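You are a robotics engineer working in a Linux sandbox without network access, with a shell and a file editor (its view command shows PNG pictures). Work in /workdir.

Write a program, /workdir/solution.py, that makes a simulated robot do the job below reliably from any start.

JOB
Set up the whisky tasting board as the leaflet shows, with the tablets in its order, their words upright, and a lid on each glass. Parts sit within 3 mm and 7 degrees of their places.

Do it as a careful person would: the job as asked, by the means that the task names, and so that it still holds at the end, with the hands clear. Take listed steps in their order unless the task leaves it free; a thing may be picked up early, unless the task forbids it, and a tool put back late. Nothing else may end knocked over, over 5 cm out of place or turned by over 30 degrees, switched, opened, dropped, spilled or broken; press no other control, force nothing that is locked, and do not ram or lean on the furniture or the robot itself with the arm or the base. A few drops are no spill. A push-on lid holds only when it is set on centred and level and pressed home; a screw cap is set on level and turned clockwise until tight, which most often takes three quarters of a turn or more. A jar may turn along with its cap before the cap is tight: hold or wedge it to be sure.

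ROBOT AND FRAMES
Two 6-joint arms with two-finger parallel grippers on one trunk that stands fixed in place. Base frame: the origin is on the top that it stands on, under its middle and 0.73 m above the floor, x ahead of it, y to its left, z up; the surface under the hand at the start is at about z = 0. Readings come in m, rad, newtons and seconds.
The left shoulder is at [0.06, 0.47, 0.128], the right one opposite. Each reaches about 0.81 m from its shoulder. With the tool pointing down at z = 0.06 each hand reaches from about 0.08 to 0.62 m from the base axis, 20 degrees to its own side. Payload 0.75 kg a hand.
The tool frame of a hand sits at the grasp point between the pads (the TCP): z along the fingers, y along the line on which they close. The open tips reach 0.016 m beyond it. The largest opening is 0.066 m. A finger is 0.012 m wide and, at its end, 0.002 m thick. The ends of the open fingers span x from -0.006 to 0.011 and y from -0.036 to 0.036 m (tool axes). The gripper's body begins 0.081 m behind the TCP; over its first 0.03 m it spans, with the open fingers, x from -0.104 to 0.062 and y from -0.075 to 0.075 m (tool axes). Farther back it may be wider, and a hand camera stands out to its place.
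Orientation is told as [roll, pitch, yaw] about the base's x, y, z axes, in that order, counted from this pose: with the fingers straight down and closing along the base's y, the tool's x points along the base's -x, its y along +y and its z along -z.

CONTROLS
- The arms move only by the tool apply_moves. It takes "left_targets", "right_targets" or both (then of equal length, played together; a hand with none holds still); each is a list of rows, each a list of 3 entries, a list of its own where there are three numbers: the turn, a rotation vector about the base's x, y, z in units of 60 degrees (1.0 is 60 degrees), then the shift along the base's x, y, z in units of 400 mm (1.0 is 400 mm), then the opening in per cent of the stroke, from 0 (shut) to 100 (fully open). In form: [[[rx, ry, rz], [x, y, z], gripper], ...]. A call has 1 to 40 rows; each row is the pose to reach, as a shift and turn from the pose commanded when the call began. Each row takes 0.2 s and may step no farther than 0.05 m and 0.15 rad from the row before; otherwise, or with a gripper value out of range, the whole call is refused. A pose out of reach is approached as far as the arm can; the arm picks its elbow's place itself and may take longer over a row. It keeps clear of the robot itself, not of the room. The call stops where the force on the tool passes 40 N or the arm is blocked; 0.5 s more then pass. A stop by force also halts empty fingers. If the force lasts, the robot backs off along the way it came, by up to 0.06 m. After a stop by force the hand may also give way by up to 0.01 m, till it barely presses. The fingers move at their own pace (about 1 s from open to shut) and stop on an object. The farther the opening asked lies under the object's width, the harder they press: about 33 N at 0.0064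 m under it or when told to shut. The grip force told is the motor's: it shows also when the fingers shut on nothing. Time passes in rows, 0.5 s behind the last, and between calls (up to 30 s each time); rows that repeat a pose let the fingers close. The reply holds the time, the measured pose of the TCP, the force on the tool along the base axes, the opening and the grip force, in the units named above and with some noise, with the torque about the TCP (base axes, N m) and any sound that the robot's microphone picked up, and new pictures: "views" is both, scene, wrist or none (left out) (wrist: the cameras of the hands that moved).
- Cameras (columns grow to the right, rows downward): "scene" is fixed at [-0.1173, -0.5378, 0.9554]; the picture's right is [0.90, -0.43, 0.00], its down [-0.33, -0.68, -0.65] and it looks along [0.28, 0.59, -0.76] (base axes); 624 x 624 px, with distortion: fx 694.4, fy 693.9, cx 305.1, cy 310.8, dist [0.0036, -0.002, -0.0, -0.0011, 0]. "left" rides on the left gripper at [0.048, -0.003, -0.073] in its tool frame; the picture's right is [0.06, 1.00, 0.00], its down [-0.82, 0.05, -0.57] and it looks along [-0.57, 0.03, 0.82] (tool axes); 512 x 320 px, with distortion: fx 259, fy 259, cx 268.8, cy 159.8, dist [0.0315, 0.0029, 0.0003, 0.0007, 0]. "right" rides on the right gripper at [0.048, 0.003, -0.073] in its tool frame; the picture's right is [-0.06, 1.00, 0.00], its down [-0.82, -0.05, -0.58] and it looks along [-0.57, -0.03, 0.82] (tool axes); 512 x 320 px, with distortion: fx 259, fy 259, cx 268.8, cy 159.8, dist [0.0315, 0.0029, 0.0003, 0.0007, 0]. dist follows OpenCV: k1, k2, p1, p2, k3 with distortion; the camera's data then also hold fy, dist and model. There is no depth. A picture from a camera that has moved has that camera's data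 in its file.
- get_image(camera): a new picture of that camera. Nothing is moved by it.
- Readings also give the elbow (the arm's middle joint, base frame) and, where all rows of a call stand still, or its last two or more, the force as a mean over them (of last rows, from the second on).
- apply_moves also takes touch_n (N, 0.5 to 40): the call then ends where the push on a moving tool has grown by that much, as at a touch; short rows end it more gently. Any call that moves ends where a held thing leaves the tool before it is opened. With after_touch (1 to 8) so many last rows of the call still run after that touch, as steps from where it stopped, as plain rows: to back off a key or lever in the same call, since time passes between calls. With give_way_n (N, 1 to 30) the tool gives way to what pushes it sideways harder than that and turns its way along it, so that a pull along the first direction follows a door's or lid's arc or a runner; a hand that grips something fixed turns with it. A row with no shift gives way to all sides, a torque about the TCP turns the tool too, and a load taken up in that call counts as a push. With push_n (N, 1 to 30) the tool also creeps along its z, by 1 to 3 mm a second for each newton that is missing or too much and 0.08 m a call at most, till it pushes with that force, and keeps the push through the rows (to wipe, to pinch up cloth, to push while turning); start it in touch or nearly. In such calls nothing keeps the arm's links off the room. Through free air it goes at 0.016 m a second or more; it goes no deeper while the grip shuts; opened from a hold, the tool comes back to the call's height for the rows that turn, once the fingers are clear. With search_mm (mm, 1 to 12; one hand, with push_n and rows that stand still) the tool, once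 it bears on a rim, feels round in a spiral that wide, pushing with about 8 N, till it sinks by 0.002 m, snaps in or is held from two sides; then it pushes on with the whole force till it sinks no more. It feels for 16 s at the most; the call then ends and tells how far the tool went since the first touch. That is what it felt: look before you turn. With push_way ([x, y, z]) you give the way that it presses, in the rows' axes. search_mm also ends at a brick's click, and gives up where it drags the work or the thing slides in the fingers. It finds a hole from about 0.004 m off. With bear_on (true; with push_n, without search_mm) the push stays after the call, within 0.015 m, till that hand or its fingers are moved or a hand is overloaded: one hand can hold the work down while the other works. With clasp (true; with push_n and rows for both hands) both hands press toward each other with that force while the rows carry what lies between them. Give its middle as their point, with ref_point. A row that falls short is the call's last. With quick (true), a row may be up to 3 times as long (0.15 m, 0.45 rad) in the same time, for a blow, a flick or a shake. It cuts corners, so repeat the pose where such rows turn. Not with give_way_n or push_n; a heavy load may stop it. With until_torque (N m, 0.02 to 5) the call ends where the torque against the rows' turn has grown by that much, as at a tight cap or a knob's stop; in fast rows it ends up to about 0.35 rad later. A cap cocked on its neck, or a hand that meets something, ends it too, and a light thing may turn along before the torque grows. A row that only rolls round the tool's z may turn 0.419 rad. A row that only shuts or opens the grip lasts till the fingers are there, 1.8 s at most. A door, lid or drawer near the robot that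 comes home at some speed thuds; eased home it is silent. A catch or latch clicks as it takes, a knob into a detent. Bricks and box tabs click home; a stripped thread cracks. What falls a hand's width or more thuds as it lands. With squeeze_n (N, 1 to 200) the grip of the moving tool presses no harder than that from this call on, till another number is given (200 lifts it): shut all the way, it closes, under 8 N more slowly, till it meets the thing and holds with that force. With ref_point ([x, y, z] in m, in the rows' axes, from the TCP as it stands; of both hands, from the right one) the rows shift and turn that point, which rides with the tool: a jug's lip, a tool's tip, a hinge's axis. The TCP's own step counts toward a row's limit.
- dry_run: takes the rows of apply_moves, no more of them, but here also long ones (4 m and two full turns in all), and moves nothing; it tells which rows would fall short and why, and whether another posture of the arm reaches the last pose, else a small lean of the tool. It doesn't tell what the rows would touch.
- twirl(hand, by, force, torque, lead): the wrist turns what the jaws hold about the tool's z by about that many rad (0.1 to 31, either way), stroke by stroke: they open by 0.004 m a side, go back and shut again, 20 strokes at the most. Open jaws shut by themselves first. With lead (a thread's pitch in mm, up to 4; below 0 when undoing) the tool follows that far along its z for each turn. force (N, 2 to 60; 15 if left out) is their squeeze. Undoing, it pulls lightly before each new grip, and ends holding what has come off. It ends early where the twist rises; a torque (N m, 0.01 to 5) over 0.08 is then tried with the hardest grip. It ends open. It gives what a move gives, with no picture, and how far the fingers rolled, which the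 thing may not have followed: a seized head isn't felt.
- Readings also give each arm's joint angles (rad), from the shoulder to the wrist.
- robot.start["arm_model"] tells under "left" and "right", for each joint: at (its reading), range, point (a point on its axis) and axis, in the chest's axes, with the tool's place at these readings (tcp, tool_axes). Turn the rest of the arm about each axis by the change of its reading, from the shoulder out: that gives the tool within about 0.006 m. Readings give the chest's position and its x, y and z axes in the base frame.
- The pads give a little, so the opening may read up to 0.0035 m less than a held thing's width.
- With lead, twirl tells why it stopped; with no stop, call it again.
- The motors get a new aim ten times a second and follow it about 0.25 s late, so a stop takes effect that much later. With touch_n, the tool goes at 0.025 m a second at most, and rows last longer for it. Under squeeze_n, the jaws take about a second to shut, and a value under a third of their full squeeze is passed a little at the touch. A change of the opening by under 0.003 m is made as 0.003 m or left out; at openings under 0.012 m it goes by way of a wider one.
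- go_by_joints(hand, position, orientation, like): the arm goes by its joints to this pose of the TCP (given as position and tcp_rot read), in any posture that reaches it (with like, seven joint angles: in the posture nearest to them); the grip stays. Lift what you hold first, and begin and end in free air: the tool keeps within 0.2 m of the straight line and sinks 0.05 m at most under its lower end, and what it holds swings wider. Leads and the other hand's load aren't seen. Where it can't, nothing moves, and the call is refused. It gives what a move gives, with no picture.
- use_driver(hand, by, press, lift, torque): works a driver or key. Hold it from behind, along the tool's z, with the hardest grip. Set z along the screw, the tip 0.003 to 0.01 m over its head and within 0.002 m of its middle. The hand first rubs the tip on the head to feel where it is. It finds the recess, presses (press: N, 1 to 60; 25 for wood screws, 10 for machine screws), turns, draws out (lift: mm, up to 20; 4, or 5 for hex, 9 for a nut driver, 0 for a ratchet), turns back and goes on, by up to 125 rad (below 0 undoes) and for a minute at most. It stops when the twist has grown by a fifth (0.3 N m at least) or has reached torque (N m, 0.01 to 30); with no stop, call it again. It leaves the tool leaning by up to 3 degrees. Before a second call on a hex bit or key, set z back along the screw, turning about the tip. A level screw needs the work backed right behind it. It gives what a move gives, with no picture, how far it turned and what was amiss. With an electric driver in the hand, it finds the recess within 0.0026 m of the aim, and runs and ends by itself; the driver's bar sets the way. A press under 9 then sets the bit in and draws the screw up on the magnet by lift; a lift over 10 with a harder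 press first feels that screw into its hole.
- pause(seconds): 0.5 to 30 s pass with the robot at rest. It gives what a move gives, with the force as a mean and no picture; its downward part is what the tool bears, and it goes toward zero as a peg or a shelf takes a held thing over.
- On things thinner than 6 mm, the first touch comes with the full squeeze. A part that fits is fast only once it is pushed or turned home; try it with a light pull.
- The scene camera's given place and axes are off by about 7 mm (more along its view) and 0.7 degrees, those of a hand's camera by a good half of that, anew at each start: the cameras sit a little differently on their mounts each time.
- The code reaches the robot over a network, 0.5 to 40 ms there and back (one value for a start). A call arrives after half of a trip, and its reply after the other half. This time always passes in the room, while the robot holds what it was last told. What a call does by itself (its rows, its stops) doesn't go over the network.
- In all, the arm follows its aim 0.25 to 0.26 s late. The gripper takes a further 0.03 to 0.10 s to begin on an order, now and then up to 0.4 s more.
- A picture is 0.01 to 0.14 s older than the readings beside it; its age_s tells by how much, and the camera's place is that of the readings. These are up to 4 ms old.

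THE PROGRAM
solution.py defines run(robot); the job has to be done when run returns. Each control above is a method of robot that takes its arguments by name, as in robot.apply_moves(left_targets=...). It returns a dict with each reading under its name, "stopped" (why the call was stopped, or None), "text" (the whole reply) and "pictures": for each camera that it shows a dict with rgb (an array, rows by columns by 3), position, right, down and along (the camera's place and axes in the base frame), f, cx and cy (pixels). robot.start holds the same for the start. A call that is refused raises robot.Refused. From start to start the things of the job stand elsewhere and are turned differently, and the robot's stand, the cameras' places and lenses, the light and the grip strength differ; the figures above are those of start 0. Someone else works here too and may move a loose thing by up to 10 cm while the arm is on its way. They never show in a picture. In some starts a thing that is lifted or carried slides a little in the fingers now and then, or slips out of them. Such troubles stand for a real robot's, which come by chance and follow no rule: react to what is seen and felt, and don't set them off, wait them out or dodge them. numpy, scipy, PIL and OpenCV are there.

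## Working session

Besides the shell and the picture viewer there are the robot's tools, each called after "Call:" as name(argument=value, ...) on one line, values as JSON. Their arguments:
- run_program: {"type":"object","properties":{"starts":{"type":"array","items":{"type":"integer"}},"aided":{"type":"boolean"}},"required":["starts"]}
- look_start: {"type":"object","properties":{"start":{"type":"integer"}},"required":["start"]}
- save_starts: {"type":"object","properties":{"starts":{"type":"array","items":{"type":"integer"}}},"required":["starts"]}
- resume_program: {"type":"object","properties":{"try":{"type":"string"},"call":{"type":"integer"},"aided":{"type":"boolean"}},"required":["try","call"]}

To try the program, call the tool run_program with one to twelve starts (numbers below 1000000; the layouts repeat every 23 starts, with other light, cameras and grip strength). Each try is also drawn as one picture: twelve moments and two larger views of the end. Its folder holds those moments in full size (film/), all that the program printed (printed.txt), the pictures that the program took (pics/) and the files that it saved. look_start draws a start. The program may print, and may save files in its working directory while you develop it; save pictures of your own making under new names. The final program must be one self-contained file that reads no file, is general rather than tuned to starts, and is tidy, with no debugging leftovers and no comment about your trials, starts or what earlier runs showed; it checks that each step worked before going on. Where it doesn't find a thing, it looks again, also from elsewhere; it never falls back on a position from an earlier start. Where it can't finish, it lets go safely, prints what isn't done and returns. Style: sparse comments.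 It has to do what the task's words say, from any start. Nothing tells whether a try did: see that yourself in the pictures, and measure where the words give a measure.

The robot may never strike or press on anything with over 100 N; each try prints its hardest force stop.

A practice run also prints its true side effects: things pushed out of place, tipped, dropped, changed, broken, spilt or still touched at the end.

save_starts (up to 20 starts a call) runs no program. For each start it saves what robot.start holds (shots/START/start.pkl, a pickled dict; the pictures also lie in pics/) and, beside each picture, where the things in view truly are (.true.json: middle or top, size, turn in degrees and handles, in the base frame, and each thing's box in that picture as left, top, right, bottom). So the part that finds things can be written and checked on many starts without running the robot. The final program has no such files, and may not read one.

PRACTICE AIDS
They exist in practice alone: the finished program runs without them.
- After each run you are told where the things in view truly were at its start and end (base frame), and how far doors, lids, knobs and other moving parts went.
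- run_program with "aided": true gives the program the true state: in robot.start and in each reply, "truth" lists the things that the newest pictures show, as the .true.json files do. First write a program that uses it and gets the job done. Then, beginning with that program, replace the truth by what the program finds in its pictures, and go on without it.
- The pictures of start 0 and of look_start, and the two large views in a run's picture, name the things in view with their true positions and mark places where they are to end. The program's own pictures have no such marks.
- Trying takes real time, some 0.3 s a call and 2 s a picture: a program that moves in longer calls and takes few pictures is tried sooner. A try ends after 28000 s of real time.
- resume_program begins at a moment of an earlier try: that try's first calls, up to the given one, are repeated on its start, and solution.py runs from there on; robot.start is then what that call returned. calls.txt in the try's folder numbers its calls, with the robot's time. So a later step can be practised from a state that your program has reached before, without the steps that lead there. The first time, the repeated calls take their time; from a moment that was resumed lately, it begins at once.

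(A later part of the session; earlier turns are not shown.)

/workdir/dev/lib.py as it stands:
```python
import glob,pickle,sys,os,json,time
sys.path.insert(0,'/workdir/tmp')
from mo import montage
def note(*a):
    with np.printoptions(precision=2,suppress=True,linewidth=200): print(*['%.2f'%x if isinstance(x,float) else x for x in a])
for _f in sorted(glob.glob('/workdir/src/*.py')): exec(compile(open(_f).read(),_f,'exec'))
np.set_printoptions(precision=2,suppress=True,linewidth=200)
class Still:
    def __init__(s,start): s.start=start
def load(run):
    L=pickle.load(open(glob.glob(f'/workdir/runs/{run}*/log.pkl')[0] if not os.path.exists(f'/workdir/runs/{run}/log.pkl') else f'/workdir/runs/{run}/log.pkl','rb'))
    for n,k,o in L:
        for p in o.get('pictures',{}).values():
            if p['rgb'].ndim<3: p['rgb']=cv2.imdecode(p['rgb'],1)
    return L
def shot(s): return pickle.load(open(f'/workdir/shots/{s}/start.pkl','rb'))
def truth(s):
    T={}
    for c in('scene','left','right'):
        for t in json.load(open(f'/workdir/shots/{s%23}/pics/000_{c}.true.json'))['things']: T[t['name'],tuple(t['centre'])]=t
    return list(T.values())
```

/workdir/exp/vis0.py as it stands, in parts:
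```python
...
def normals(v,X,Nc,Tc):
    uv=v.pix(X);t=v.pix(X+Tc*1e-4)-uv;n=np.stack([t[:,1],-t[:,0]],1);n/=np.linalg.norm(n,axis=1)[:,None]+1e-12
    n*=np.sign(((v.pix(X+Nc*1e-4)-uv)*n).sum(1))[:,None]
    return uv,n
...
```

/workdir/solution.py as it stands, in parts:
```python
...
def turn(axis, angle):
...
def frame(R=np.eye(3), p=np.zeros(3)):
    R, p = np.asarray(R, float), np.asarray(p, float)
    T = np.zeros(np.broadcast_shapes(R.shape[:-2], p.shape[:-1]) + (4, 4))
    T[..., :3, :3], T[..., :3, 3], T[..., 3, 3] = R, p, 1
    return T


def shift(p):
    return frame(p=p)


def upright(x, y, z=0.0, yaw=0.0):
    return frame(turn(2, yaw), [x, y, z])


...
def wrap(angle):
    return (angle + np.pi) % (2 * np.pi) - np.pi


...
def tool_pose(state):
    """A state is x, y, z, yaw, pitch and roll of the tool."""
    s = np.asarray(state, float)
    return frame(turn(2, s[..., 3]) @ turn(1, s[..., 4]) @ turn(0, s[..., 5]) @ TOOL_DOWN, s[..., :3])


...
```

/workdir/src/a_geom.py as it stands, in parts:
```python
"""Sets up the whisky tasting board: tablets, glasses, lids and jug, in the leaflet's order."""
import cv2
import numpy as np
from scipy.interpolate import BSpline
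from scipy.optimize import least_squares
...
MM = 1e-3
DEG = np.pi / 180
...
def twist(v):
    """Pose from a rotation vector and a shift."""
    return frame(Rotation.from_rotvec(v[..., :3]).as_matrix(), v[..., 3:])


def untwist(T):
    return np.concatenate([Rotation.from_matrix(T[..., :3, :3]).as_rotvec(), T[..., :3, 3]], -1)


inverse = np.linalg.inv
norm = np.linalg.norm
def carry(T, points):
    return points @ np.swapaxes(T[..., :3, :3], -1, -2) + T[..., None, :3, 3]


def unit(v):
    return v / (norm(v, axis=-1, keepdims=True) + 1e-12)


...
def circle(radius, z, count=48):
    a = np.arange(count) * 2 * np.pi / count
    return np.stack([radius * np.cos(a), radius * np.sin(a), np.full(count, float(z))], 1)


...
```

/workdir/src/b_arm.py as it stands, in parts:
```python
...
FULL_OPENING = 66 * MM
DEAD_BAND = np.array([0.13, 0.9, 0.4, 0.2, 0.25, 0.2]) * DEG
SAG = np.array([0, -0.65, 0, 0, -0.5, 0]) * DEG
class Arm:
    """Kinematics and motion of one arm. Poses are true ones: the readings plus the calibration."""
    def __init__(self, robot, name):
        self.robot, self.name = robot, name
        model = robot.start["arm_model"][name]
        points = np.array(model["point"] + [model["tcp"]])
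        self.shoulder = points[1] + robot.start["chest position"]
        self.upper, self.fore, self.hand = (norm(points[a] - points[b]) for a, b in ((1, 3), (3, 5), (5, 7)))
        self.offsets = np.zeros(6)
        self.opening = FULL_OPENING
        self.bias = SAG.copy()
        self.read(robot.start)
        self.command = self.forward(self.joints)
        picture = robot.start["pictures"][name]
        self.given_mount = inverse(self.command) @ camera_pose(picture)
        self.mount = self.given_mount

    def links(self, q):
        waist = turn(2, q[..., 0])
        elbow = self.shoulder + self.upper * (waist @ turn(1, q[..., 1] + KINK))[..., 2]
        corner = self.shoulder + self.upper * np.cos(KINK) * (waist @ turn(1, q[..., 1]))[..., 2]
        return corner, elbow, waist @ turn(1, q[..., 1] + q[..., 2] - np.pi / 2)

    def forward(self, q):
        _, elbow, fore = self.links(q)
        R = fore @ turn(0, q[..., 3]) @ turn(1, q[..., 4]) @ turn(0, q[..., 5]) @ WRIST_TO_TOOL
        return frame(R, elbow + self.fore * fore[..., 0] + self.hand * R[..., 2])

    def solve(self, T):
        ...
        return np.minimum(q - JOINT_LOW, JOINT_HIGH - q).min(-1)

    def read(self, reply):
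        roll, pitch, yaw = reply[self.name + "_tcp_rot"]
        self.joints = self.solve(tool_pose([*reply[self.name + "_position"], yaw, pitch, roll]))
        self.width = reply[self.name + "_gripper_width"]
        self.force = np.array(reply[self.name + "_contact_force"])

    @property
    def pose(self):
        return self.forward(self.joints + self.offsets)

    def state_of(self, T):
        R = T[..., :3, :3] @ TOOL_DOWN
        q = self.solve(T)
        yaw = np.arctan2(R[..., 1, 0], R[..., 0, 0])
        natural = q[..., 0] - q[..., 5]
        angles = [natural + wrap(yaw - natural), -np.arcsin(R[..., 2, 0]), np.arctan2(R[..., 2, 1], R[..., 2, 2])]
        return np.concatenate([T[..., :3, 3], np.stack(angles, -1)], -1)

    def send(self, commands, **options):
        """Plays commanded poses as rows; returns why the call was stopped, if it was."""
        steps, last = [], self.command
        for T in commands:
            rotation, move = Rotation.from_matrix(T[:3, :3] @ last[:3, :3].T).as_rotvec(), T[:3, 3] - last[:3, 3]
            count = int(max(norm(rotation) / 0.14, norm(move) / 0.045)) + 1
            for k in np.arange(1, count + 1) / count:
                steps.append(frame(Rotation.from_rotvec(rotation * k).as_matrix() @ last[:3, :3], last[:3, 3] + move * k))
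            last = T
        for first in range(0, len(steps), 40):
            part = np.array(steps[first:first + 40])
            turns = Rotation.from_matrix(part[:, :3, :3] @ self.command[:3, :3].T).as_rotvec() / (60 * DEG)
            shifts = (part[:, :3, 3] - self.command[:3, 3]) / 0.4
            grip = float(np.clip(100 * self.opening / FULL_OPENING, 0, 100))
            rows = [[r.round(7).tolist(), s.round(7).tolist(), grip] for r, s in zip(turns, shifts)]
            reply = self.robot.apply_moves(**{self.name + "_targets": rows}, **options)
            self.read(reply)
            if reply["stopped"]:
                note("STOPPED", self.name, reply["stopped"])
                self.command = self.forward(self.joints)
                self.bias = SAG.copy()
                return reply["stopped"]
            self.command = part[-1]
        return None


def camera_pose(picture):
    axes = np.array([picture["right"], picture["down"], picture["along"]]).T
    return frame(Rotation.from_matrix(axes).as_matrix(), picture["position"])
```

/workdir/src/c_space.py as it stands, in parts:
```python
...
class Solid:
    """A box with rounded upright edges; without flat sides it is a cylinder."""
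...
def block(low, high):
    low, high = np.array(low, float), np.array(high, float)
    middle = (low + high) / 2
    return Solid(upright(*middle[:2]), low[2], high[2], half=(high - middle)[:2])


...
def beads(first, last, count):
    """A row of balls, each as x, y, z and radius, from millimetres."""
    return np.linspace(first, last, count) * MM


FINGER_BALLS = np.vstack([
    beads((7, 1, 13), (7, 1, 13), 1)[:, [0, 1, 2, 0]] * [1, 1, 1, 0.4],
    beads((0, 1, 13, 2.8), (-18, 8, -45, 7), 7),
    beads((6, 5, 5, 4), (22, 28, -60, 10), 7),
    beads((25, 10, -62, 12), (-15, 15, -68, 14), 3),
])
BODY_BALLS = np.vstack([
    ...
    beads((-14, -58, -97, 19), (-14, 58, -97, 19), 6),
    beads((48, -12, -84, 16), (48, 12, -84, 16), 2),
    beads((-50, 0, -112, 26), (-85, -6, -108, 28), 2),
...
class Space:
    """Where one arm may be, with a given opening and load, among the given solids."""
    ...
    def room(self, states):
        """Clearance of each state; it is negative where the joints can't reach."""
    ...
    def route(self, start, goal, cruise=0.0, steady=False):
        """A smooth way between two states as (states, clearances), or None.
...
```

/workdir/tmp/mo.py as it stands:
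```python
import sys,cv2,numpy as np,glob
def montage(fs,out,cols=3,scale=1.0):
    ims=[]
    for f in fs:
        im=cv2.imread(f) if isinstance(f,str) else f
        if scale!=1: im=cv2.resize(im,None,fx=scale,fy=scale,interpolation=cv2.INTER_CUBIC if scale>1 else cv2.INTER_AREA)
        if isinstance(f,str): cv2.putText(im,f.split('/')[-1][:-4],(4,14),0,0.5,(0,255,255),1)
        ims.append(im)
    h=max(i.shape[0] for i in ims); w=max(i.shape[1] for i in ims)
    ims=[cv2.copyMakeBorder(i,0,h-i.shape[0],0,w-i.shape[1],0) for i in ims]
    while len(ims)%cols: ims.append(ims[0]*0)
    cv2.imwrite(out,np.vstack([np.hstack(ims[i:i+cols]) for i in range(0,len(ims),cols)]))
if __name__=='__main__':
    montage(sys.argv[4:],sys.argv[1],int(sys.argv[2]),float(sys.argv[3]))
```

View /workdir/tmp/a.png

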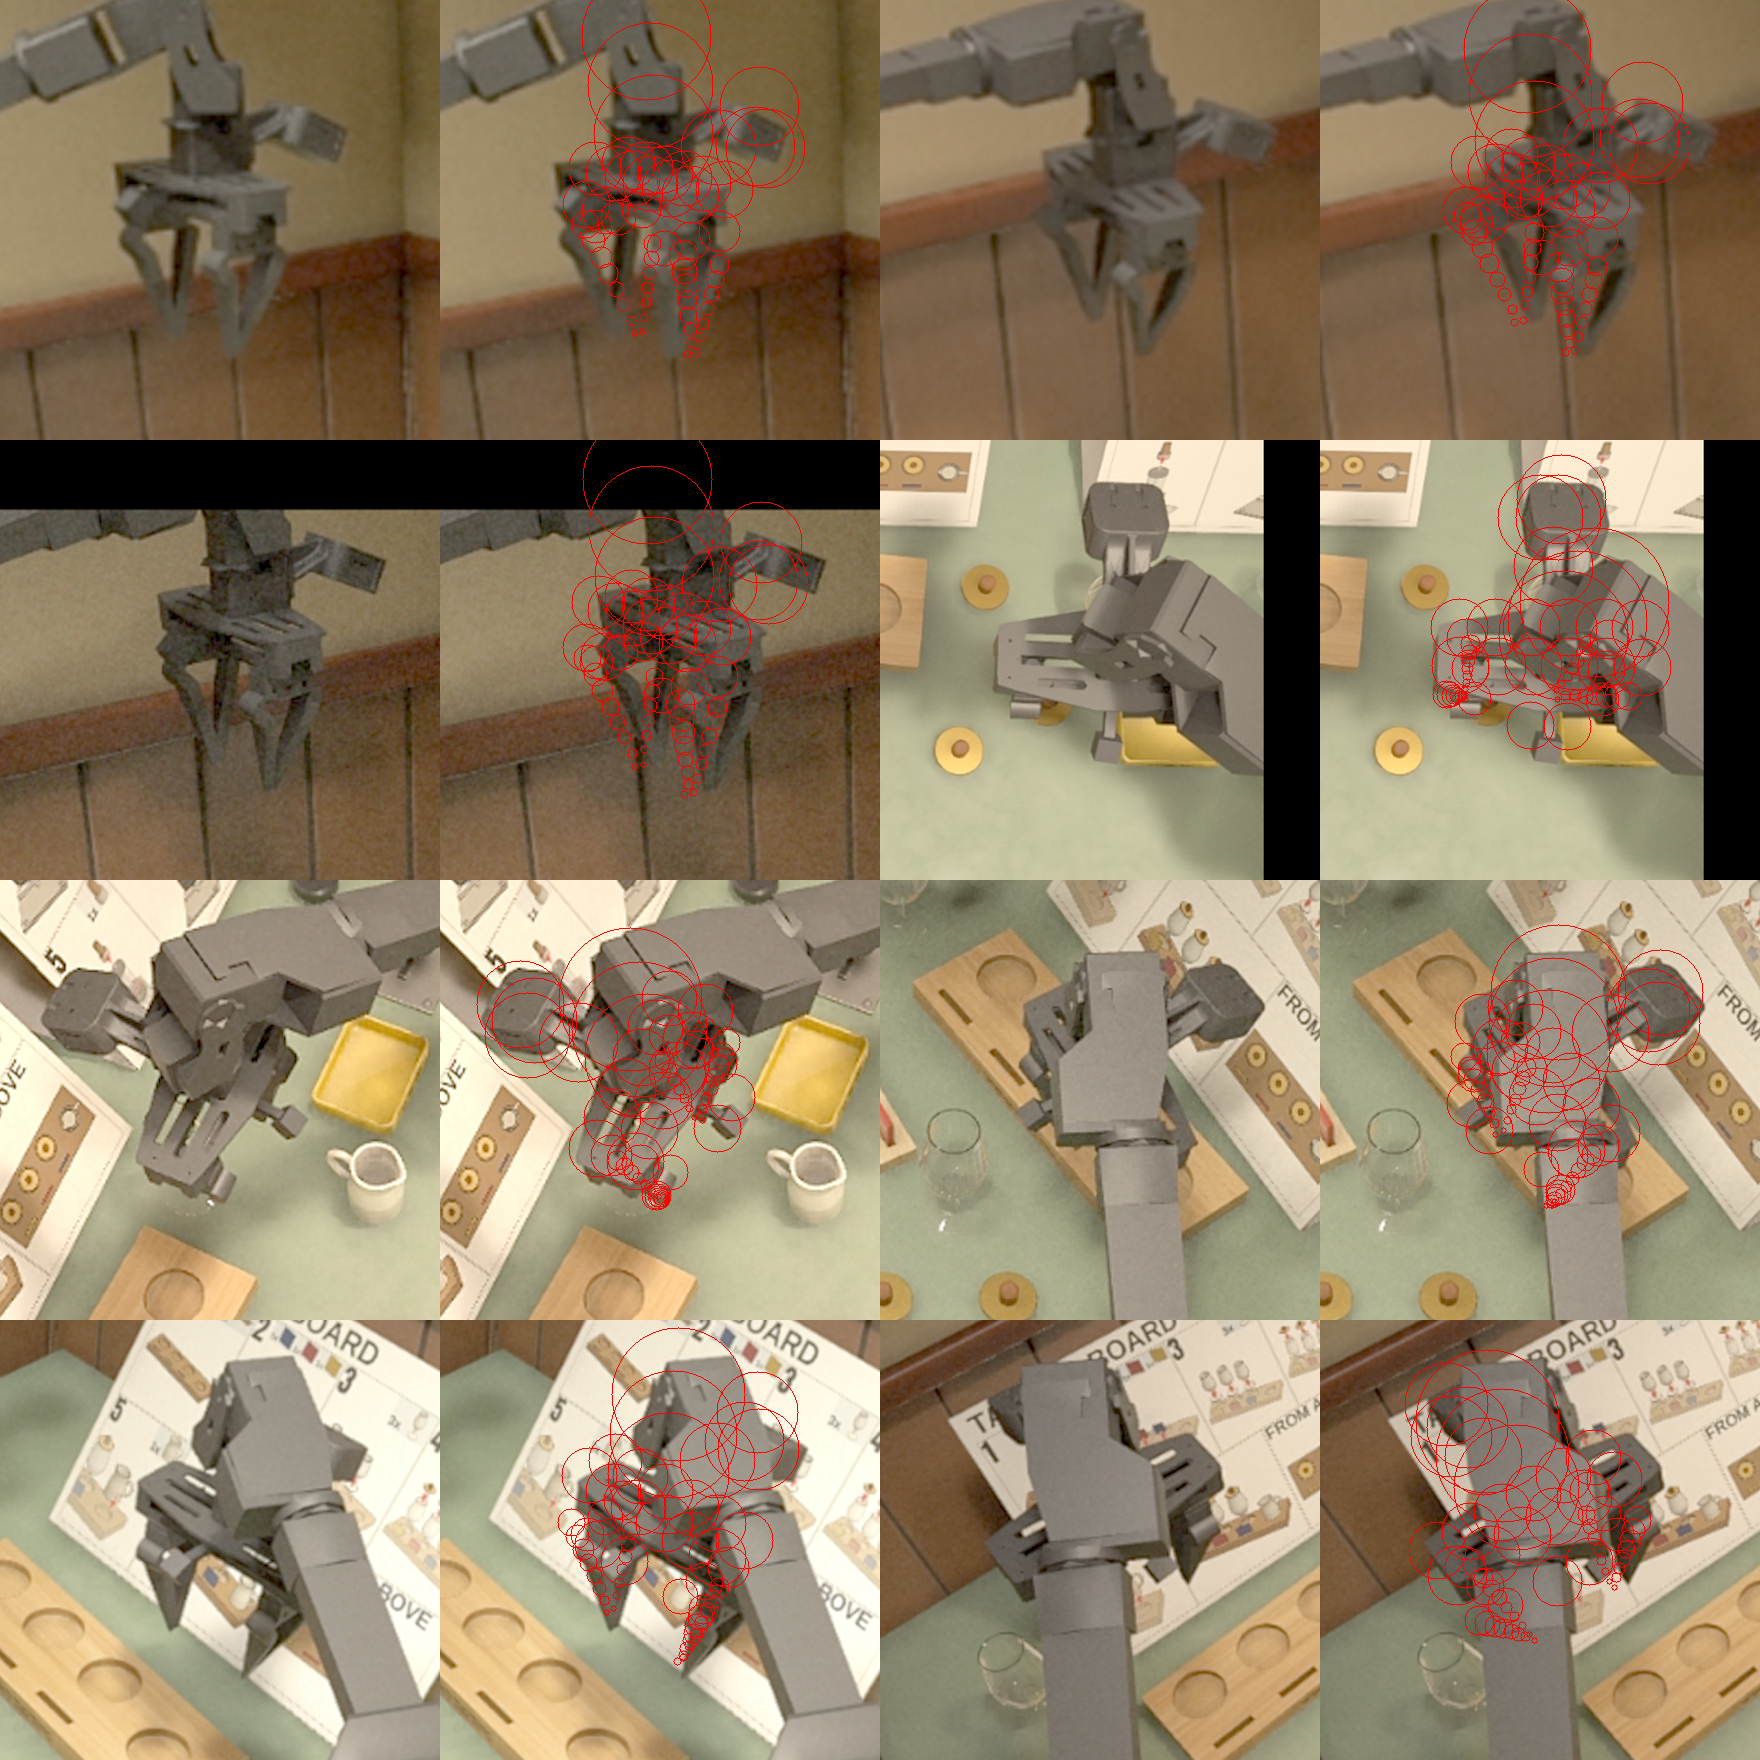

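```bash
cd /workdir && python3 - <<'EOF'
import re
s=open('src/c_space.py').read()
s=s.replace("    beads((7, 1, 13), (7, 1, 13), 1)[:, [0, 1, 2, 0]] * [1, 1, 1, 0.4],\n    beads((0, 1, 13, 2.8), (-18, 8, -45, 7), 7),\n    beads((6, 5, 5, 4), (22, 28, -60, 10), 7),\n    beads((25, 10, -62, 12), (-15, 15, -68, 14), 3),\n",
"    beads((0, 1, 13, 2.8), (-22, 8, -48, 8), 7),\n    beads((7, 1, 13, 2.8), (24, 24, -58, 12), 8),\n    beads((26, 10, -64, 13), (-16, 18, -68, 15), 3),\n")
s=s.replace("beads((48, -12, -84, 16), (48, 12, -84, 16), 2),","beads((48, -5, -76, 17), (48, 5, -88, 17), 2),")
open('src/c_space.py','w').write(s)
EOF
cat > src/d_view.py <<'EOF'


# ---------------------------------------------------------------- pictures

STEP, FALL, RISE, DARK_LINE, ANY_LINE = range(5)
FINGER_OUTLINE = np.array([[20.3, 29.0, -45], [8.7, 0.2, 15.6], [-1.15, -0.2, 14.5], [-23.3, 6.0, -45]]) * MM


def sample(image, uv):
    flat = uv.astype(np.float32).reshape(uv.shape[0], -1, 2)
    values = cv2.remap(image, flat, None, cv2.INTER_LINEAR, borderMode=cv2.BORDER_REPLICATE)
    return values.reshape(uv.shape[:-1] + image.shape[2:])


def blur(image, sigma):
    return cv2.GaussianBlur(image, (0, 0), sigma)


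def finger_outlines(width):
    return [(FINGER_OUTLINE + [0, width / 2, 0]) * [1, side, 1] for side in (1, -1)]


def contrast(change, colour):
    """Strength of a change of colour; one of hue counts more than one of light."""
    level = norm(colour, axis=-1) + 25
    light = (change * colour).sum(-1) / (level - 24.9)
    return np.sqrt(0.6 * light ** 2 + 6 * np.maximum((change ** 2).sum(-1) - light ** 2, 0)) / level


class View:
    """A picture of a hand camera with the readings that go with it."""

    def __init__(self, arm, picture):
        self.arm, self.joints, self.width = arm, arm.joints, arm.width
        self.image = blur(picture["rgb"].astype(np.float32), 0.7)
        self.focal = np.array([picture["f"], picture.get("fy", picture["f"])], np.float32)
        self.centre = np.array([picture["cx"], picture["cy"]], np.float32)
        self.lens = np.float32(picture["dist"])
        self.size = np.array(self.image.shape[1::-1])
        self.maps = {}
        self.place()

    def place(self):
        """Takes over the arm's present calibration."""
        self.tool = self.arm.true_pose(self.joints)
        self.pose = self.tool @ self.arm.mount
        self.free = np.ones(self.image.shape[:2], np.uint8)
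        for outline in finger_outlines(self.width):
            self.hide(carry(self.tool, outline), 4)
        if self.width < 25 * MM:
            self.free[150:] = 0

    def hide(self, points, margin):
        """Leaves out the part of the picture that a convex thing covers."""
        points = carry(inverse(self.pose), points)
        points = points[points[:, 2] > 8 * MM]
        if len(points) > 2:
            hull = cv2.convexHull(np.clip(self.pixels(points), -4000, 4000).astype(np.int32))
            cv2.fillConvexPoly(self.free, hull, 0)
            cv2.polylines(self.free, [hull], True, 0, 2 * margin)

    def pixels(self, points):
        """Where points given in the camera's frame show."""
        z = np.maximum(points[..., 2], 1e-3)
        x, y = points[..., 0] / z, points[..., 1] / z
        k1, k2, p1, p2, _ = self.lens
        rr = np.minimum(x * x + y * y, 3)
        gain = 1 + rr * (k1 + rr * k2) + 2 * (p1 * y + p2 * x)
        return np.stack([x * gain + p2 * rr, y * gain + p1 * rr], -1) * self.focal + self.centre

    def project(self, points):
        return self.pixels(carry(inverse(self.pose), points))

    def shows(self, uv):
        inside = (uv[..., 0] > 2) & (uv[..., 1] > 2) & (uv[..., 0] < self.size[0] - 3) & (uv[..., 1] < self.size[1] - 3)
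        u, v = (np.where(inside, uv[..., i] + 0.5, 0).astype(np.int32) for i in (0, 1))
        return inside & (self.free[v, u] > 0)

    def edges_near(self, uv, normals, kinds, scale, spread):
        """How far along each normal the nearest fitting edge lies, and how clear it is."""
        half = np.where(kinds >= DARK_LINE, np.clip(1.1 * MM * scale, 1.5, 6), 0.5)[:, None, None]
        ticks = np.arange(-2.5 * spread - 1.5, 2.5 * spread + 1.6, 0.5)
        spots = uv[:, None] + normals[:, None] * ticks[:, None]
        along = normals[:, None, ::-1] * [1, -1]

        def strip(across):
            return sum(sample(self.image, spots + normals[:, None] * across + along * k) for k in (-1, 0, 1)) / 3

        before, after = strip(-half), strip(half)
        colour = (before + after) / 2
        fall = (before - after)[..., 0] / (colour[..., 0].max(1, keepdims=True) + 10)
        kind = kinds[:, None]
        strength = np.select([kind == FALL, kind == RISE], [fall, -fall], contrast(before - after, colour))
        if (kinds >= DARK_LINE).any():
            middle = (strip(-half / 3) + strip(half / 3)).mean(-1) / 2
            sides = colour.mean(-1)
            dip, uneven = (sides - middle) / (sides + 15), 0.3 * abs((before - after).mean(-1)) / (sides + 15)
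            strength = np.select([kind == DARK_LINE, kind == ANY_LINE], [(dip - uneven) / 2, (abs(dip) - uneven) / 2], strength)
        low, mid, high = strength[:, :-2], strength[:, 1:-1], strength[:, 2:]
        peaks = (mid >= low) & (mid > high) & (mid > 0.015)
        merit = peaks * np.sqrt(np.clip(mid, 0, 0.2)) * np.exp(-0.5 * (ticks[1:-1] / spread / 1.5) ** 2)
        pick = np.arange(len(uv)), merit.argmax(1)
        low, mid, high = low[pick], mid[pick], high[pick]
        offsets = ticks[1:-1][pick[1]] + 0.25 * (low - high) / np.minimum(low - 2 * mid + high, -1e-6)
        return offsets * peaks[pick], peaks[pick] * np.clip(mid / 0.06, 0, 1)

    def edge_map(self, lines, tolerance):
        """For eight directions, how clear an edge or a dark line there is near each pixel."""
        if (lines, tolerance) not in self.maps:
            image = self.image
            if lines:
                grey = image.mean(-1)
                xx, xy, yy = (cv2.Sobel(grey, -1, a, 2 - a) / 4 for a in (2, 1, 0))
                strength = np.maximum(np.sqrt((xx - yy) ** 2 + 4 * xy ** 2) - 0.5 * np.maximum(-xx - yy, 0) * 4, 0)
                strength *= (xx + yy > 0) / (blur(grey, 2) + 15) / 0.1
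            else:
                dx, dy = cv2.Sobel(image, -1, 1, 0) / 8, cv2.Sobel(image, -1, 0, 1) / 8
                xx, yy = contrast(dx, image) ** 2, contrast(dy, image) ** 2
                xy = (contrast(dx + dy, image) ** 2 - xx - yy) / 2
                xx, xy, yy = blur(xx, 0.8), blur(xy, 0.8), blur(yy, 0.8)
                strength = ((xx - yy) ** 2 + 4 * xy ** 2) ** 0.25 / 0.08
            strength = np.clip(strength * 1.15 - 0.15, 0, 1) * self.free
            double = np.arctan2(2 * xy, xx - yy)
            disc = cv2.getStructuringElement(cv2.MORPH_ELLIPSE, (2 * tolerance + 1,) * 2)
            layers = []
            for k in range(8):
                layer = strength * np.clip(2.5 * np.cos(double - k * np.pi / 4) - 1.2, 0, 1)
                layer = blur(cv2.dilate(layer, disc), 0.6 * tolerance)
                layers.append(255 * layer * (1 - 0.7 * blur(layer, 4 + 2 * tolerance)))
            self.maps[lines, tolerance] = np.array(layers).astype(np.uint8)
        return self.maps[lines, tolerance]


# ---------------------------------------------------------------- outlines and their fit

class Outline:
    """The edges that a shape shows from a given eye point."""

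    def __init__(self):
        self.creases, self.flanks, self.tubes = np.zeros((0, 14)), np.zeros((0, 5)), np.zeros((0, 8))

    def sweep(self, corners, origins, outward, up, kind=STEP, inner=False):
        """Adds the creases of a profile, given anticlockwise in mm, at each of its stations."""
        corners = np.array(corners, float) * MM
        sides = unit(np.diff(corners, axis=0))[:, ::-1] * [1, -1]
        axes = np.stack(np.broadcast_arrays(outward, up, origins)[:2], 1)
        for corner, first, second in zip(corners[1:-1], sides, sides[1:]):
            parts = [origins + corner @ axes, np.cross(axes[:, 0], axes[:, 1]), first @ axes, second @ axes]
            self.creases = np.vstack([self.creases, np.c_[np.hstack(parts), np.tile([kind, inner], (len(axes), 1))]])
        return self

    def rims(self, corners, count=40, centre=(0, 0, 0), **options):
        return self.sweep(corners, np.tile(np.array(centre, float) * MM, (count, 1)), circle(1, 0, count), Z, **options)

    def straight(self, corners, first, last, outward, up, count, **options):
        origins = np.linspace(first, last, count) * MM
        return self.sweep(corners, origins, np.array(outward, float), np.array(up, float), **options)

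    def flank(self, profile, count, kind=STEP):
        """Adds the sides of a turned body with this profile of radii and heights."""
        points, tangents = along_curve(np.array(profile, float) * MM, count)
        self.flanks = np.vstack([self.flanks, np.c_[points, tangents[:, 1], -tangents[:, 0], np.full(count, kind)]])
        return self

    def tube(self, path, radius, count, kind=STEP):
        points, tangents = along_curve(np.array(path, float) * MM, count)
        self.tubes = np.vstack([self.tubes, np.c_[points, tangents, np.tile([radius * MM, kind], (count, 1))]])
        return self

    def seen_from(self, eye):
        """Points on the edges, the outward normals of their planes of sight, and their kinds."""
        points, tangents, first, second = (self.creases[:, k:k + 3] for k in (0, 3, 6, 9))
        rays = points - eye
        front = [(rays * normal).sum(1) < 0 for normal in (first, second)]
        planes = unit(np.cross(rays, tangents))
        outward = np.where((front[0] & front[1])[:, None], first, first + second)
        planes *= np.sign((planes * outward).sum(1, keepdims=True))
        keep = (front[0] != front[1]) | (front[0] & (self.creases[:, 13] > 0))
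        found = [np.c_[points, planes, self.creases[:, 12]][keep]]
        r, z, nr, nz, kinds = self.flanks.T
        cosine = (nr * r - nz * (eye[2] - z)) / (nr * np.hypot(eye[0], eye[1]) + 1e-12)
        centres, radii = self.tubes[:, :3], self.tubes[:, 6:7]
        across = unit(np.cross(centres - eye, self.tubes[:, 3:6]))
        for side in (1, -1):
            angle = np.arctan2(eye[1], eye[0]) + side * np.arccos(np.clip(cosine, -1, 1))
            c, s = np.cos(angle), np.sin(angle)
            found.append(np.c_[r * c, r * s, z, nr * c, nr * s, nz, kinds][abs(cosine) < 0.95])
            found.append(np.c_[centres + side * radii * across, side * across, self.tubes[:, 7]][(radii[:, 0] > 0) | (side > 0)])
        found = np.vstack(found)
        return found[:, :3], found[:, 3:6], found[:, 6].astype(int)


def along_curve(corners, count):
    lengths = np.r_[0, np.cumsum(norm(np.diff(corners, axis=0), axis=1))]
    curve = make_interp_spline(lengths, corners, min(2, len(corners) - 1))
    at = (np.arange(count) + 0.5) / count * lengths[-1]
    return curve(at), unit(curve(at, 1))


Fit = namedtuple("Fit", "pose support count weight")


def fit(outline, pose, views, play, pivot=None, spreads=(4, 3, 2, 1.5, 1, 1), start=None, cameras=None):
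    """Draws an outline onto the edges in the views.

    play is how far the pose may be off, in degrees and mm about the pivot. The result tells what share
    of the edge points found an edge, how many were in sight, and how well they fix the pose.
    """
    pivot = pose if pivot is None else pivot
    local = inverse(pivot) @ pose
    prior = np.diag(1 / (np.array(play, float) * np.repeat([DEG, MM], 3)) ** 2)
    change = np.zeros(6) if start is None else untwist(inverse(pivot) @ start @ inverse(local))
    for spread in spreads:
        placed, rows = twist(change) @ local, [np.zeros((0, 8))]
        for view, camera in zip(views, cameras or [view.pose for view in views]):
            T = inverse(camera) @ pivot @ placed
            points, planes, kinds = outline.seen_from(inverse(T)[:3, 3])
            seen, facing = carry(T, points), planes @ T[:3, :3].T
            uv = view.pixels(seen)
            ok = view.shows(uv) & (seen[:, 2] > 15 * MM)
            if ok.any():
                scale = view.focal[0] / seen[ok, 2]
                offsets, clarity = view.edges_near(uv[ok], unit(facing[ok, :2]), kinds[ok], scale, spread)
                lever, push = carry(placed, points[ok]) - change[3:], planes[ok] @ placed[:3, :3].T
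                gain = scale / norm(facing[ok, :2], axis=1)
                rows.append(np.c_[np.c_[np.cross(lever, push), push] * gain[:, None], offsets, clarity])
        rows = np.vstack(rows)
        slopes, offsets, clarity = rows[:, :6], rows[:, 6], rows[:, 7]
        step = np.zeros(6)
        for width in np.array([2, 1.4, 1, 1, 1]) * spread * 0.6:
            trust = clarity / (1 + ((offsets - slopes @ step) / width) ** 2) ** 2 / (0.3 + 0.3 * spread) ** 2
            weight = slopes.T @ (slopes * trust[:, None])
            step = np.linalg.solve(weight + prior, slopes.T @ (trust * offsets) - prior @ change)
        change = change + step
    hits = np.minimum(2 * clarity, 1) * (abs(offsets - slopes @ step) < spreads[-1])
    return Fit(pivot @ twist(change) @ local, hits.sum() / max(len(hits), 1), len(hits), weight)


def match(outline, pose, moves, views, tolerance, most=70):
    """For each move of a pose, how well the outline lies on edges, and in how many views."""
    total, sight = np.zeros((2, len(moves)))
    for view in views:
        back = inverse(view.pose)
        T = back @ pose
        points, planes, kinds = outline.seen_from(inverse(T)[:3, 3])
        keep = np.flatnonzero(kinds != ANY_LINE)
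        keep = keep[np.linspace(0, len(keep) - 1, min(most, len(keep))).astype(int)]
        if T[2, 3] < 0.02 or (abs(view.pixels(carry(T, points)) - view.size / 2) > view.size / 2 + 60).any(1).all():
            continue
        facing = planes[keep] @ T[:3, :3].T
        layer = np.rint(np.arctan2(facing[:, 1], facing[:, 0]) / (np.pi / 8)).astype(int) % 8
        uv = view.pixels(carry(np.float32(back @ moves @ pose), np.float32(points[keep])))
        ok = view.shows(uv)
        u, v = (np.where(ok, uv[..., i] + 0.5, 0).astype(np.int32) for i in (0, 1))
        for lines in set(kinds[keep] == DARK_LINE):
            values = view.edge_map(bool(lines), tolerance)[layer, v, u] * (ok & ((kinds[keep] == DARK_LINE) == lines))
            total += values.mean(1) / 255
        sight += ok.mean(1)
    return total, sight
EOF
python3 - <<'EOF'
s=open('/workdir/src/a_geom.py').read()
s=s.replace('import cv2\n','from collections import namedtuple\n\nimport cv2\n').replace('import BSpline','import BSpline, make_interp_spline')
open('/workdir/src/a_geom.py','w').write(s)
EOF
python3 - <<'EOF'
import pickle
L=pickle.load(open('/workdir/runs/003_start0/log.pkl','rb'))
print(set(n for n,a,o in L))
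for n,a,o in L:
    if n=='get_image': print([k for k in o]);break
print([k for k in L[1][2]]); print({k:v for k,v in L[1][2]['pictures']['left'].items() if k!='rgb'})
EOF
```

```text
{'apply_moves', 'start', 'pause', 'dry_run', 'get_image'}
['stopped', 'text', 'taken', 'truth', 'pictures']
['stopped', 'text', 'time_s', 'left_position', 'left_tcp_rot', 'left_contact_force', 'left_moment', 'left_gripper_width', 'left_grip_force', 'left_joint angles', 'left_elbow', 'right_position', 'right_tcp_rot', 'right_contact_force', 'right_moment', 'right_gripper_width', 'right_grip_force', 'right_joint angles', 'right_elbow', "left joints allow a turn about the tool's z of", 'chest position', 'chest axes', 'truth', 'pictures']
{'position': array([0.3216, 0.1635, 0.2909]), 'right': array([-0.0482,  0.9987, -0.0189]), 'down': array([0.5078, 0.0408, 0.8605]), 'along': array([ 0.8602,  0.0319, -0.5091]), 'f': 259.0, 'cx': 268.8, 'cy': 159.8, 'fy': 259.0, 'dist': array([0.0315, 0.0029, 0.0003, 0.0007, 0.    ]), 'model': 'radial', 'age_s': 0.036}
```

```bash
cd /workdir && python3 - <<'EOF'
s=open('src/b_arm.py').read()
s=s.replace("""        self.bias = SAG.copy()
        self.read(robot.start)
""","""        self.drift = np.zeros(6)
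        foot = upright(*self.shoulder[:2])
        self.base = [Solid(foot, 0, 0.02, 0.105), Solid(foot, 0, 0.15, 0.072)]
        self.read(robot.start)
""")
s=s.replace("""    @property
    def pose(self):
        return self.forward(self.joints + self.offsets)
""","""    def true_pose(self, joints):
        return self.forward(joints + self.offsets)

    @property
    def pose(self):
        return self.true_pose(self.joints)

    @property
    def state(self):
        return self.state_of(self.pose)
""")
s=s.replace("""            reply = self.robot.apply_moves(**{self.name + "_targets": rows}, **options)
            self.read(reply)
""","""            self.reply = reply = self.robot.apply_moves(**{self.name + "_targets": rows}, **options)
            self.read(reply)
""")
s=s.replace("""                self.bias = SAG.copy()
                return reply["stopped"]
            self.command = part[-1]
        return None
""","""                return reply["stopped"]
            self.command = part[-1]
        return None

    def glide(self, poses, **options):
        \"\"\"Passes through true poses, leading each joint by what its weight and friction hold back.\"\"\"
        path = self.solve(np.array(poses)) - self.offsets
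        last, lead, commands = self.joints, self.solve(self.command) - self.joints, []
        for q in path:
            move = np.clip((q - last) / (0.25 * DEG), -1, 1)
            wanted = SAG + DEAD_BAND * np.sign(move)
            lead = lead + 0.7 * abs(move) * (wanted - lead)
            commands.append(self.forward(q + lead))
            last = q
        return self.send(commands, **options)

    def follow(self, states, room, pace):
        \"\"\"Follows a way, slowly at its ends and where there is little room.\"\"\"
        changes = np.diff(states, axis=0)
        steps = norm(changes * STRIDE, axis=1)
        done = np.cumsum(steps) - steps / 2
        speed = np.minimum(np.clip(room[1:], 8 * MM, pace), 4 * MM + 0.45 * np.minimum(done, steps.sum() - done))
        rows = np.r_[0, np.cumsum(np.maximum(steps / speed, norm(changes[:, 3:], axis=1) / 0.12) + 1e-6)]
        at = np.linspace(0, rows[-1], int(rows[-1]) + 2)[1:]
        return self.glide(tool_pose(np.stack([np.interp(at, rows, column) for column in states.T], 1)))

    def look(self):
        self.send([self.command], views="wrist")
        return View(self, self.reply["pictures"][self.name])

    def solids(self):
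        \"\"\"What the other arm has to keep clear of.\"\"\"
        corner, elbow, _ = self.links(self.joints + self.offsets)
        T = self.pose
        wrist = T[:3, 3] - self.hand * T[:3, 2]
        hand = Solid(T @ shift([-0.025, 0, 0]), -0.16, 0.02, 0.06, (0.03, 0.02))
        return self.base + [rod(self.shoulder, corner, 0.05), rod(elbow, wrist, 0.05), hand]
""")
open('src/b_arm.py','w').write(s)
EOF
cat > src/e_shapes.py <<'EOF'


# ---------------------------------------------------------------- the things, in mm

BOARD_TOP = 24
STATIONS = (-125, -45, 35)
GLASS_ROW, SLOT_ROW, JUG_SPOT = 18, -40, 122


def board_outline():
    outline = Outline()

    def border(x, y, half_x, half_y, step, side, kind):
        for way, long, short in ((X, half_y, half_x), (Y, half_x, half_y)):
            for out in (way, -way):
                middle, run = np.array([x, y, BOARD_TOP]) + out * short, np.cross(Z, out) * (long - 2)
                outline.straight([(0, -1), (0, 0), (-1, 0)], middle - run, middle + run, out * side, Z,
                                 max(2, int(2 * long / step)), kind=kind, inner=True)

    border(0, 0, 170, 56, 6, 1, STEP)
    for x, y, radius in [(x, GLASS_ROW, 27.5) for x in STATIONS] + [(JUG_SPOT, 0, 26.5)]:
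        outline.sweep([(0, -1), (0, 0), (-1, 0)], (circle(radius, BOARD_TOP, 40) + [x, y, 0]) * MM,
                      -circle(1, 0, 40), Z, kind=FALL, inner=True)
    for x in STATIONS:
        border(x, SLOT_ROW, 22.8, 3.8, 3.5, -1, FALL)
    return outline


def fingers_outline():
    outline = Outline()
    for corners, side in zip(finger_outlines(FULL_OPENING), (1, -1)):
        for first, last, count in zip(corners, corners[1:], (20, 6, 20)):
            outline.tube(np.linspace(first, last, 30)[1:-1][[0, -1]] / MM, 0, count)
    return outline


BOARD_OUTLINE = board_outline()
FINGERS = fingers_outline()
EOF
cat > exp/wide.py <<'EOF'
def truth_solids(tr):
    S=[block((-1,-1.5,-1),(1.5,1.5,0)),block((-1,.6,0),(1.5,1.5,2)),block((.64,-1.5,0),(1.5,1.5,2)),Solid(np.eye(4),0,.9,.04),Solid(np.eye(4),0,.08,.055)]
    for t in tr:
        T=upright(*t['centre'][:2],0,t['yaw']*DEG);h=np.array(t['size'])/2
        if 'leaflet' in t['name']:
            S+=[Solid(T@shift([0,-.097,0])@frame(turn(0,-27*DEG))@shift([0,.05,0]),0,.3,half=(.21,.05))]
        else: S.append(Solid(T,0,t['foot_top_z'][1],half=(max(h[0],h[2]*(t['tilt']>30)*2),max(h[1],h[2]*(t['tilt']>30)*2))))
    return S
def run(robot):
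    A={h:Arm(robot,h) for h in('left','right')};rng=np.random.default_rng(1);tr=TRUTH[[k for k in TRUTH if any(t['centre']==u['centre'] and t['name']=='tasting board' for t in TRUTH[k] for u in robot.start['truth'])][0]]
    S=truth_solids(tr);B=[t for t in tr if t['name']=='tasting board'][0]
    park={'left':np.array([.3,.45,.3,0,0,0]),'right':np.array([.33,-.42,.28,0,0,0])}
    def space(h): return Space(A[h],S+A['left' if h=='right' else 'right'].solids(),.066)
    def go(h,s):
        r=space(h).route(A[h].state,s,.22)
        if r is None: note('no route',s);return False
        st=A[h].follow(*r,.035);note('at',h,s,(A[h].state-s)/[MM,MM,MM,DEG,DEG,DEG]);return not st
    go('right',park['right'])
    for h in A:
        a=A[h];n=6000
        s=np.c_[rng.uniform(.12,.5,n),rng.uniform(-.2,.5,n),rng.uniform(.09,.33,n),rng.uniform(-240,240,n)*DEG,rng.uniform(-55,35,n)*DEG,rng.uniform(-10,10,n)*DEG]
        s=s[space(h).room(s)>.04];C=tool_pose(s)@a.mount;v=View(a,robot.start['pictures'][h])
        P=carry(upright(*B['centre'][:2],0,B['yaw']*DEG),BOARD_OUTLINE.creases[:,:3]);Pc=carry(inverse(C),P)
        vis=(v.shows(v.pixels(Pc))&(Pc[...,2]>.05)).mean(1);steep=(C[:,2,3]-.024)/norm(Pc.mean(1),axis=1)
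        s=s[(vis>.5)&(steep>.5)&(norm(Pc.mean(1),axis=1)<.42)];q=a.solve(tool_pose(s));note(len(s))
        pick=[0]
        for _ in range(35): pick.append(np.min([norm((q-q[i])*[2,2,2,1,1.5,.5],axis=1) for i in pick],0).argmax())
        s=s[pick]
        for x in s[np.argsort(s[:,3])]:
            if go(h,x): a.look()
        go(h,park[h])
EOF
cat > dev/build.py <<'EOF'
"""build.py [final] | build.py exp FILE : writes solution.py"""
import sys,glob,re,json
src=sorted(glob.glob('/workdir/src/*.py'))
s=''.join(open(f).read() for f in src)
if sys.argv[1:2]==['final']:
    s=re.sub(r'(?m)^ *note\(.*\n','',s)
else:
    if sys.argv[1:2]==['exp']:
        T={}
        for k in range(23):
            d={}
            for c in('scene','left','right'):
                for t in json.load(open(f'/workdir/shots/{k}/pics/000_{c}.true.json'))['things']: d[t['name'],tuple(t['centre'])]={a:t[a] for a in('name','centre','size','yaw','tilt','foot_top_z')}
            T[k]=list(d.values())
        s+='\nTRUTH=%r\n'%T+''.join(open(f).read() for f in sys.argv[2:])
    s+=open('/workdir/dev/wrap.py').read()
compile(s,'solution.py','exec')
open('/workdir/solution.py','w').write(s);print(len(s.splitlines()),'lines')
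EOF
cat > dev/fake.py <<'EOF'
# kinematic stand-in for quick syntax checks
exec(open('/workdir/dev/lib.py').read())
class Fake:
    class Refused(Exception): pass
    def __init__(s,k):
        s.start=shot(k);s.start['truth']=truth(k);s.cur=dict(s.start);s.n=0;s.rows=0
    def apply_moves(s,**k):
        s.n+=1
        for h in('left','right'):
            if h+'_targets' in k:
                r,p,g=k[h+'_targets'][-1];s.rows+=len(k[h+'_targets'])
                s.cur[h+'_position']=np.array(s.cur[h+'_position'])+np.array(p)*.4
                s.cur[h+'_tcp_rot']=(Rotation.from_rotvec(np.array(r)*60*DEG)*Rotation.from_euler('xyz',s.cur[h+'_tcp_rot'])).as_euler('xyz')
        return dict(s.cur,stopped=None)
EOF
cat > tmp/t.py <<'EOF'
exec(open('dev/fake.py').read());exec(open('exp/wide.py').read());TRUTH={k:truth(k) for k in range(23)}
N=[]
def note(*a): N.append(a)
t=time.time();r=Fake(0);run(r);print(time.time()-t,r.n,r.rows,[n for n in N if n[0]!='at'])
EOF
python3 tmp/t.py
```

```text
1.0513064861297607 147 1252 [(386,), (86,)]
```

```bash
cd /workdir && python3 dev/build.py exp exp/wide.py
```

```text
773 lines
```

Call:
run_program(starts=[0,18,11], aided=true)

```text
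start 0: the program ran to its end; ended at 330 s after 147 calls; force stops 0; side effects: none; picture: runs/009_start0/film.png
truly, at the start (base frame, m): tasting board middle [0.381, 0.131, 0.012], turned -80.0 degrees; nosing glass middle [0.452, 0.46, 0.063], turned 172.0 degrees; nosing lid middle [0.098, 0.15, 0.013], turned -116.0 degrees; yellow tablet middle [0.213, 0.27, 0.027], turned -90.0 degrees; nosing glass middle [0.337, 0.374, 0.063], turned 101.0 degrees; nosing lid middle [0.152, 0.046, 0.013], turned -66.0 degrees; red tablet middle [0.213, 0.2, 0.027], turned -90.0 degrees; nosing glass middle [0.41, -0.148, 0.063], turned 134.0 degrees; nosing lid middle [0.118, -0.12, 0.013], turned 62.0 degrees; blue tablet middle [0.213, 0.34, 0.027], turned -90.0 degrees; little jug middle [0.225, -0.06, 0.034], turned 113.0 degrees; perished seal middle [0.408, -0.49, 0.004], turned 90.0 degrees; optic top middle [0.408, -0.41, 0.01], turned 90.0 degrees; sight glass middle [0.408, -0.33, 0.026], turned 90.0 degrees; optic leaflet middle [0.577, -0.37, 0.133], turned -90.0 degrees; corked nut middle [0.408, -0.26, 0.021], turned 90.0 degrees
truly, at the end (base frame, m): tasting board middle [0.381, 0.131, 0.012], turned -80.0 degrees; nosing glass middle [0.452, 0.46, 0.063], turned 172.0 degrees; nosing lid middle [0.098, 0.15, 0.013], turned -116.0 degrees; yellow tablet middle [0.213, 0.27, 0.027], turned -90.0 degrees; nosing glass middle [0.337, 0.374, 0.063], turned 101.0 degrees; nosing lid middle [0.152, 0.046, 0.013], turned -66.0 degrees; red tablet middle [0.213, 0.2, 0.027], turned -90.0 degrees; nosing glass middle [0.41, -0.148, 0.063], turned 134.0 degrees; nosing lid middle [0.118, -0.12, 0.013], turned 62.0 degrees; blue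 tablet middle [0.213, 0.34, 0.027], turned -90.0 degrees; little jug middle [0.225, -0.06, 0.034], turned 113.0 degrees; optic top middle [0.408, -0.41, 0.01], turned 90.0 degrees; sight glass middle [0.408, -0.33, 0.026], turned 90.0 degrees; perished seal middle [0.408, -0.49, 0.004], turned 90.0 degrees; optic leaflet middle [0.577, -0.37, 0.133], turned -90.0 degrees; corked nut middle [0.408, -0.26, 0.021], turned 90.0 degrees

start 18: the program ran to its end; ended at 330 s after 147 calls; force stops 0; side effects: none; picture: runs/009_start18/film.png
truly, at the start (base frame, m): tasting board middle [0.35, 0.134, 0.012], turned 96.0 degrees; nosing glass middle [0.294, 0.365, 0.063], turned 30.0 degrees; nosing lid middle [0.073, 0.228, 0.013], turned -112.0 degrees; yellow tablet middle [0.213, 0.27, 0.027], turned -90.0 degrees; nosing glass middle [0.41, 0.412, 0.063], turned 41.0 degrees; nosing lid middle [0.382, -0.175, 0.013], turned 34.0 degrees; red tablet middle [0.213, 0.2, 0.027], turned -90.0 degrees; nosing glass middle [0.171, 0.111, 0.063], turned -157.0 degrees; nosing lid middle [0.117, -0.094, 0.013], turned 137.0 degrees; blue tablet middle [0.213, 0.34, 0.027], turned -90.0 degrees; little jug middle [0.28, -0.104, 0.034], turned 119.0 degrees; scrap tray middle [0.278, -0.235, 0.011], turned -90.0 degrees; tasting board leaflet middle [0.577, 0.16, 0.133], turned -90.0 degrees; corked nut middle [0.408, -0.26, 0.021], turned 90.0 degrees; sight glass middle [0.408, -0.33, 0.026], turned 90.0 degrees
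truly, at the end (base frame, m): tasting board middle [0.35, 0.134, 0.012], turned 96.0 degrees; nosing glass middle [0.294, 0.365, 0.063], turned 30.0 degrees; nosing lid middle [0.073, 0.228, 0.013], turned -112.0 degrees; yellow tablet middle [0.213, 0.27, 0.027], turned -90.0 degrees; nosing glass middle [0.41, 0.412, 0.063], turned 41.0 degrees; nosing lid middle [0.382, -0.175, 0.013], turned 34.0 degrees; red tablet middle [0.213, 0.2, 0.027], turned -90.0 degrees; nosing glass middle [0.171, 0.111, 0.063], turned -157.0 degrees; nosing lid middle [0.117, -0.094, 0.013], turned 137.0 degrees; blue tablet middle [0.213, 0.34, 0.027], turned -90.0 degrees; little jug middle [0.28, -0.104, 0.034], turned 119.0 degrees; optic top middle [0.408, -0.41, 0.01], turned 90.0 degrees; sight glass middle [0.408, -0.33, 0.026], turned 90.0 degrees; new seal middle [0.278, -0.49, 0.004], turned 90.0 degrees; perished seal middle [0.408, -0.49, 0.004], turned 90.0 degrees; optic leaflet middle [0.577, -0.37, 0.133], turned -90.0 degrees

start 11: the program ran to its end; ended at 321 s after 147 calls; force stops 0; side effects: none; picture: runs/009_start11/film.png
truly, at the start (base frame, m): tasting board middle [0.36, 0.113, 0.012], turned -89.0 degrees; nosing glass middle [0.365, 0.364, 0.063], turned -62.0 degrees; nosing lid middle [0.053, 0.26, 0.013], turned 124.0 degrees; yellow tablet middle [0.213, 0.27, 0.027], turned -90.0 degrees; nosing glass middle [0.376, 0.489, 0.063], turned 169.0 degrees; nosing lid middle [0.246, 0.11, 0.013], turned 163.0 degrees; red tablet middle [0.213, 0.2, 0.027], turned -90.0 degrees; nosing glass middle [0.494, -0.112, 0.063], turned -176.0 degrees; nosing lid middle [0.126, 0.039, 0.013], turned 95.0 degrees; blue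 tablet middle [0.213, 0.34, 0.027], turned -90.0 degrees; little jug middle [0.2, -0.057, 0.034], turned -21.0 degrees; perished seal middle [0.408, -0.49, 0.004], turned 90.0 degrees; optic top middle [0.408, -0.41, 0.01], turned 90.0 degrees; sight glass middle [0.408, -0.33, 0.026], turned 90.0 degrees; optic leaflet middle [0.577, -0.37, 0.133], turned -90.0 degrees; corked nut middle [0.408, -0.26, 0.021], turned 90.0 degrees
truly, at the end (base frame, m): tasting board middle [0.36, 0.113, 0.012], turned -89.0 degrees; nosing glass middle [0.365, 0.364, 0.063], turned -62.0 degrees; nosing lid middle [0.053, 0.26, 0.013], turned 124.0 degrees; yellow tablet middle [0.213, 0.27, 0.027], turned -90.0 degrees; nosing glass middle [0.376, 0.489, 0.063], turned 169.0 degrees; nosing lid middle [0.246, 0.11, 0.013], turned 163.0 degrees; red tablet middle [0.213, 0.2, 0.027], turned -90.0 degrees; nosing glass middle [0.494, -0.112, 0.063], turned -176.0 degrees; nosing lid middle [0.126, 0.039, 0.013], turned 95.0 degrees; blue tablet middle [0.213, 0.34, 0.027], turned -90.0 degrees; little jug middle [0.2, -0.057, 0.034], turned -21.0 degrees; optic top middle [0.408, -0.41, 0.01], turned 90.0 degrees; sight glass middle [0.408, -0.33, 0.026], turned 90.0 degrees; new seal middle [0.278, -0.49, 0.004], turned 90.0 degrees; perished seal middle [0.408, -0.49, 0.004], turned 90.0 degrees; optic leaflet middle [0.577, -0.37, 0.133], turned -90.0 degrees
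```

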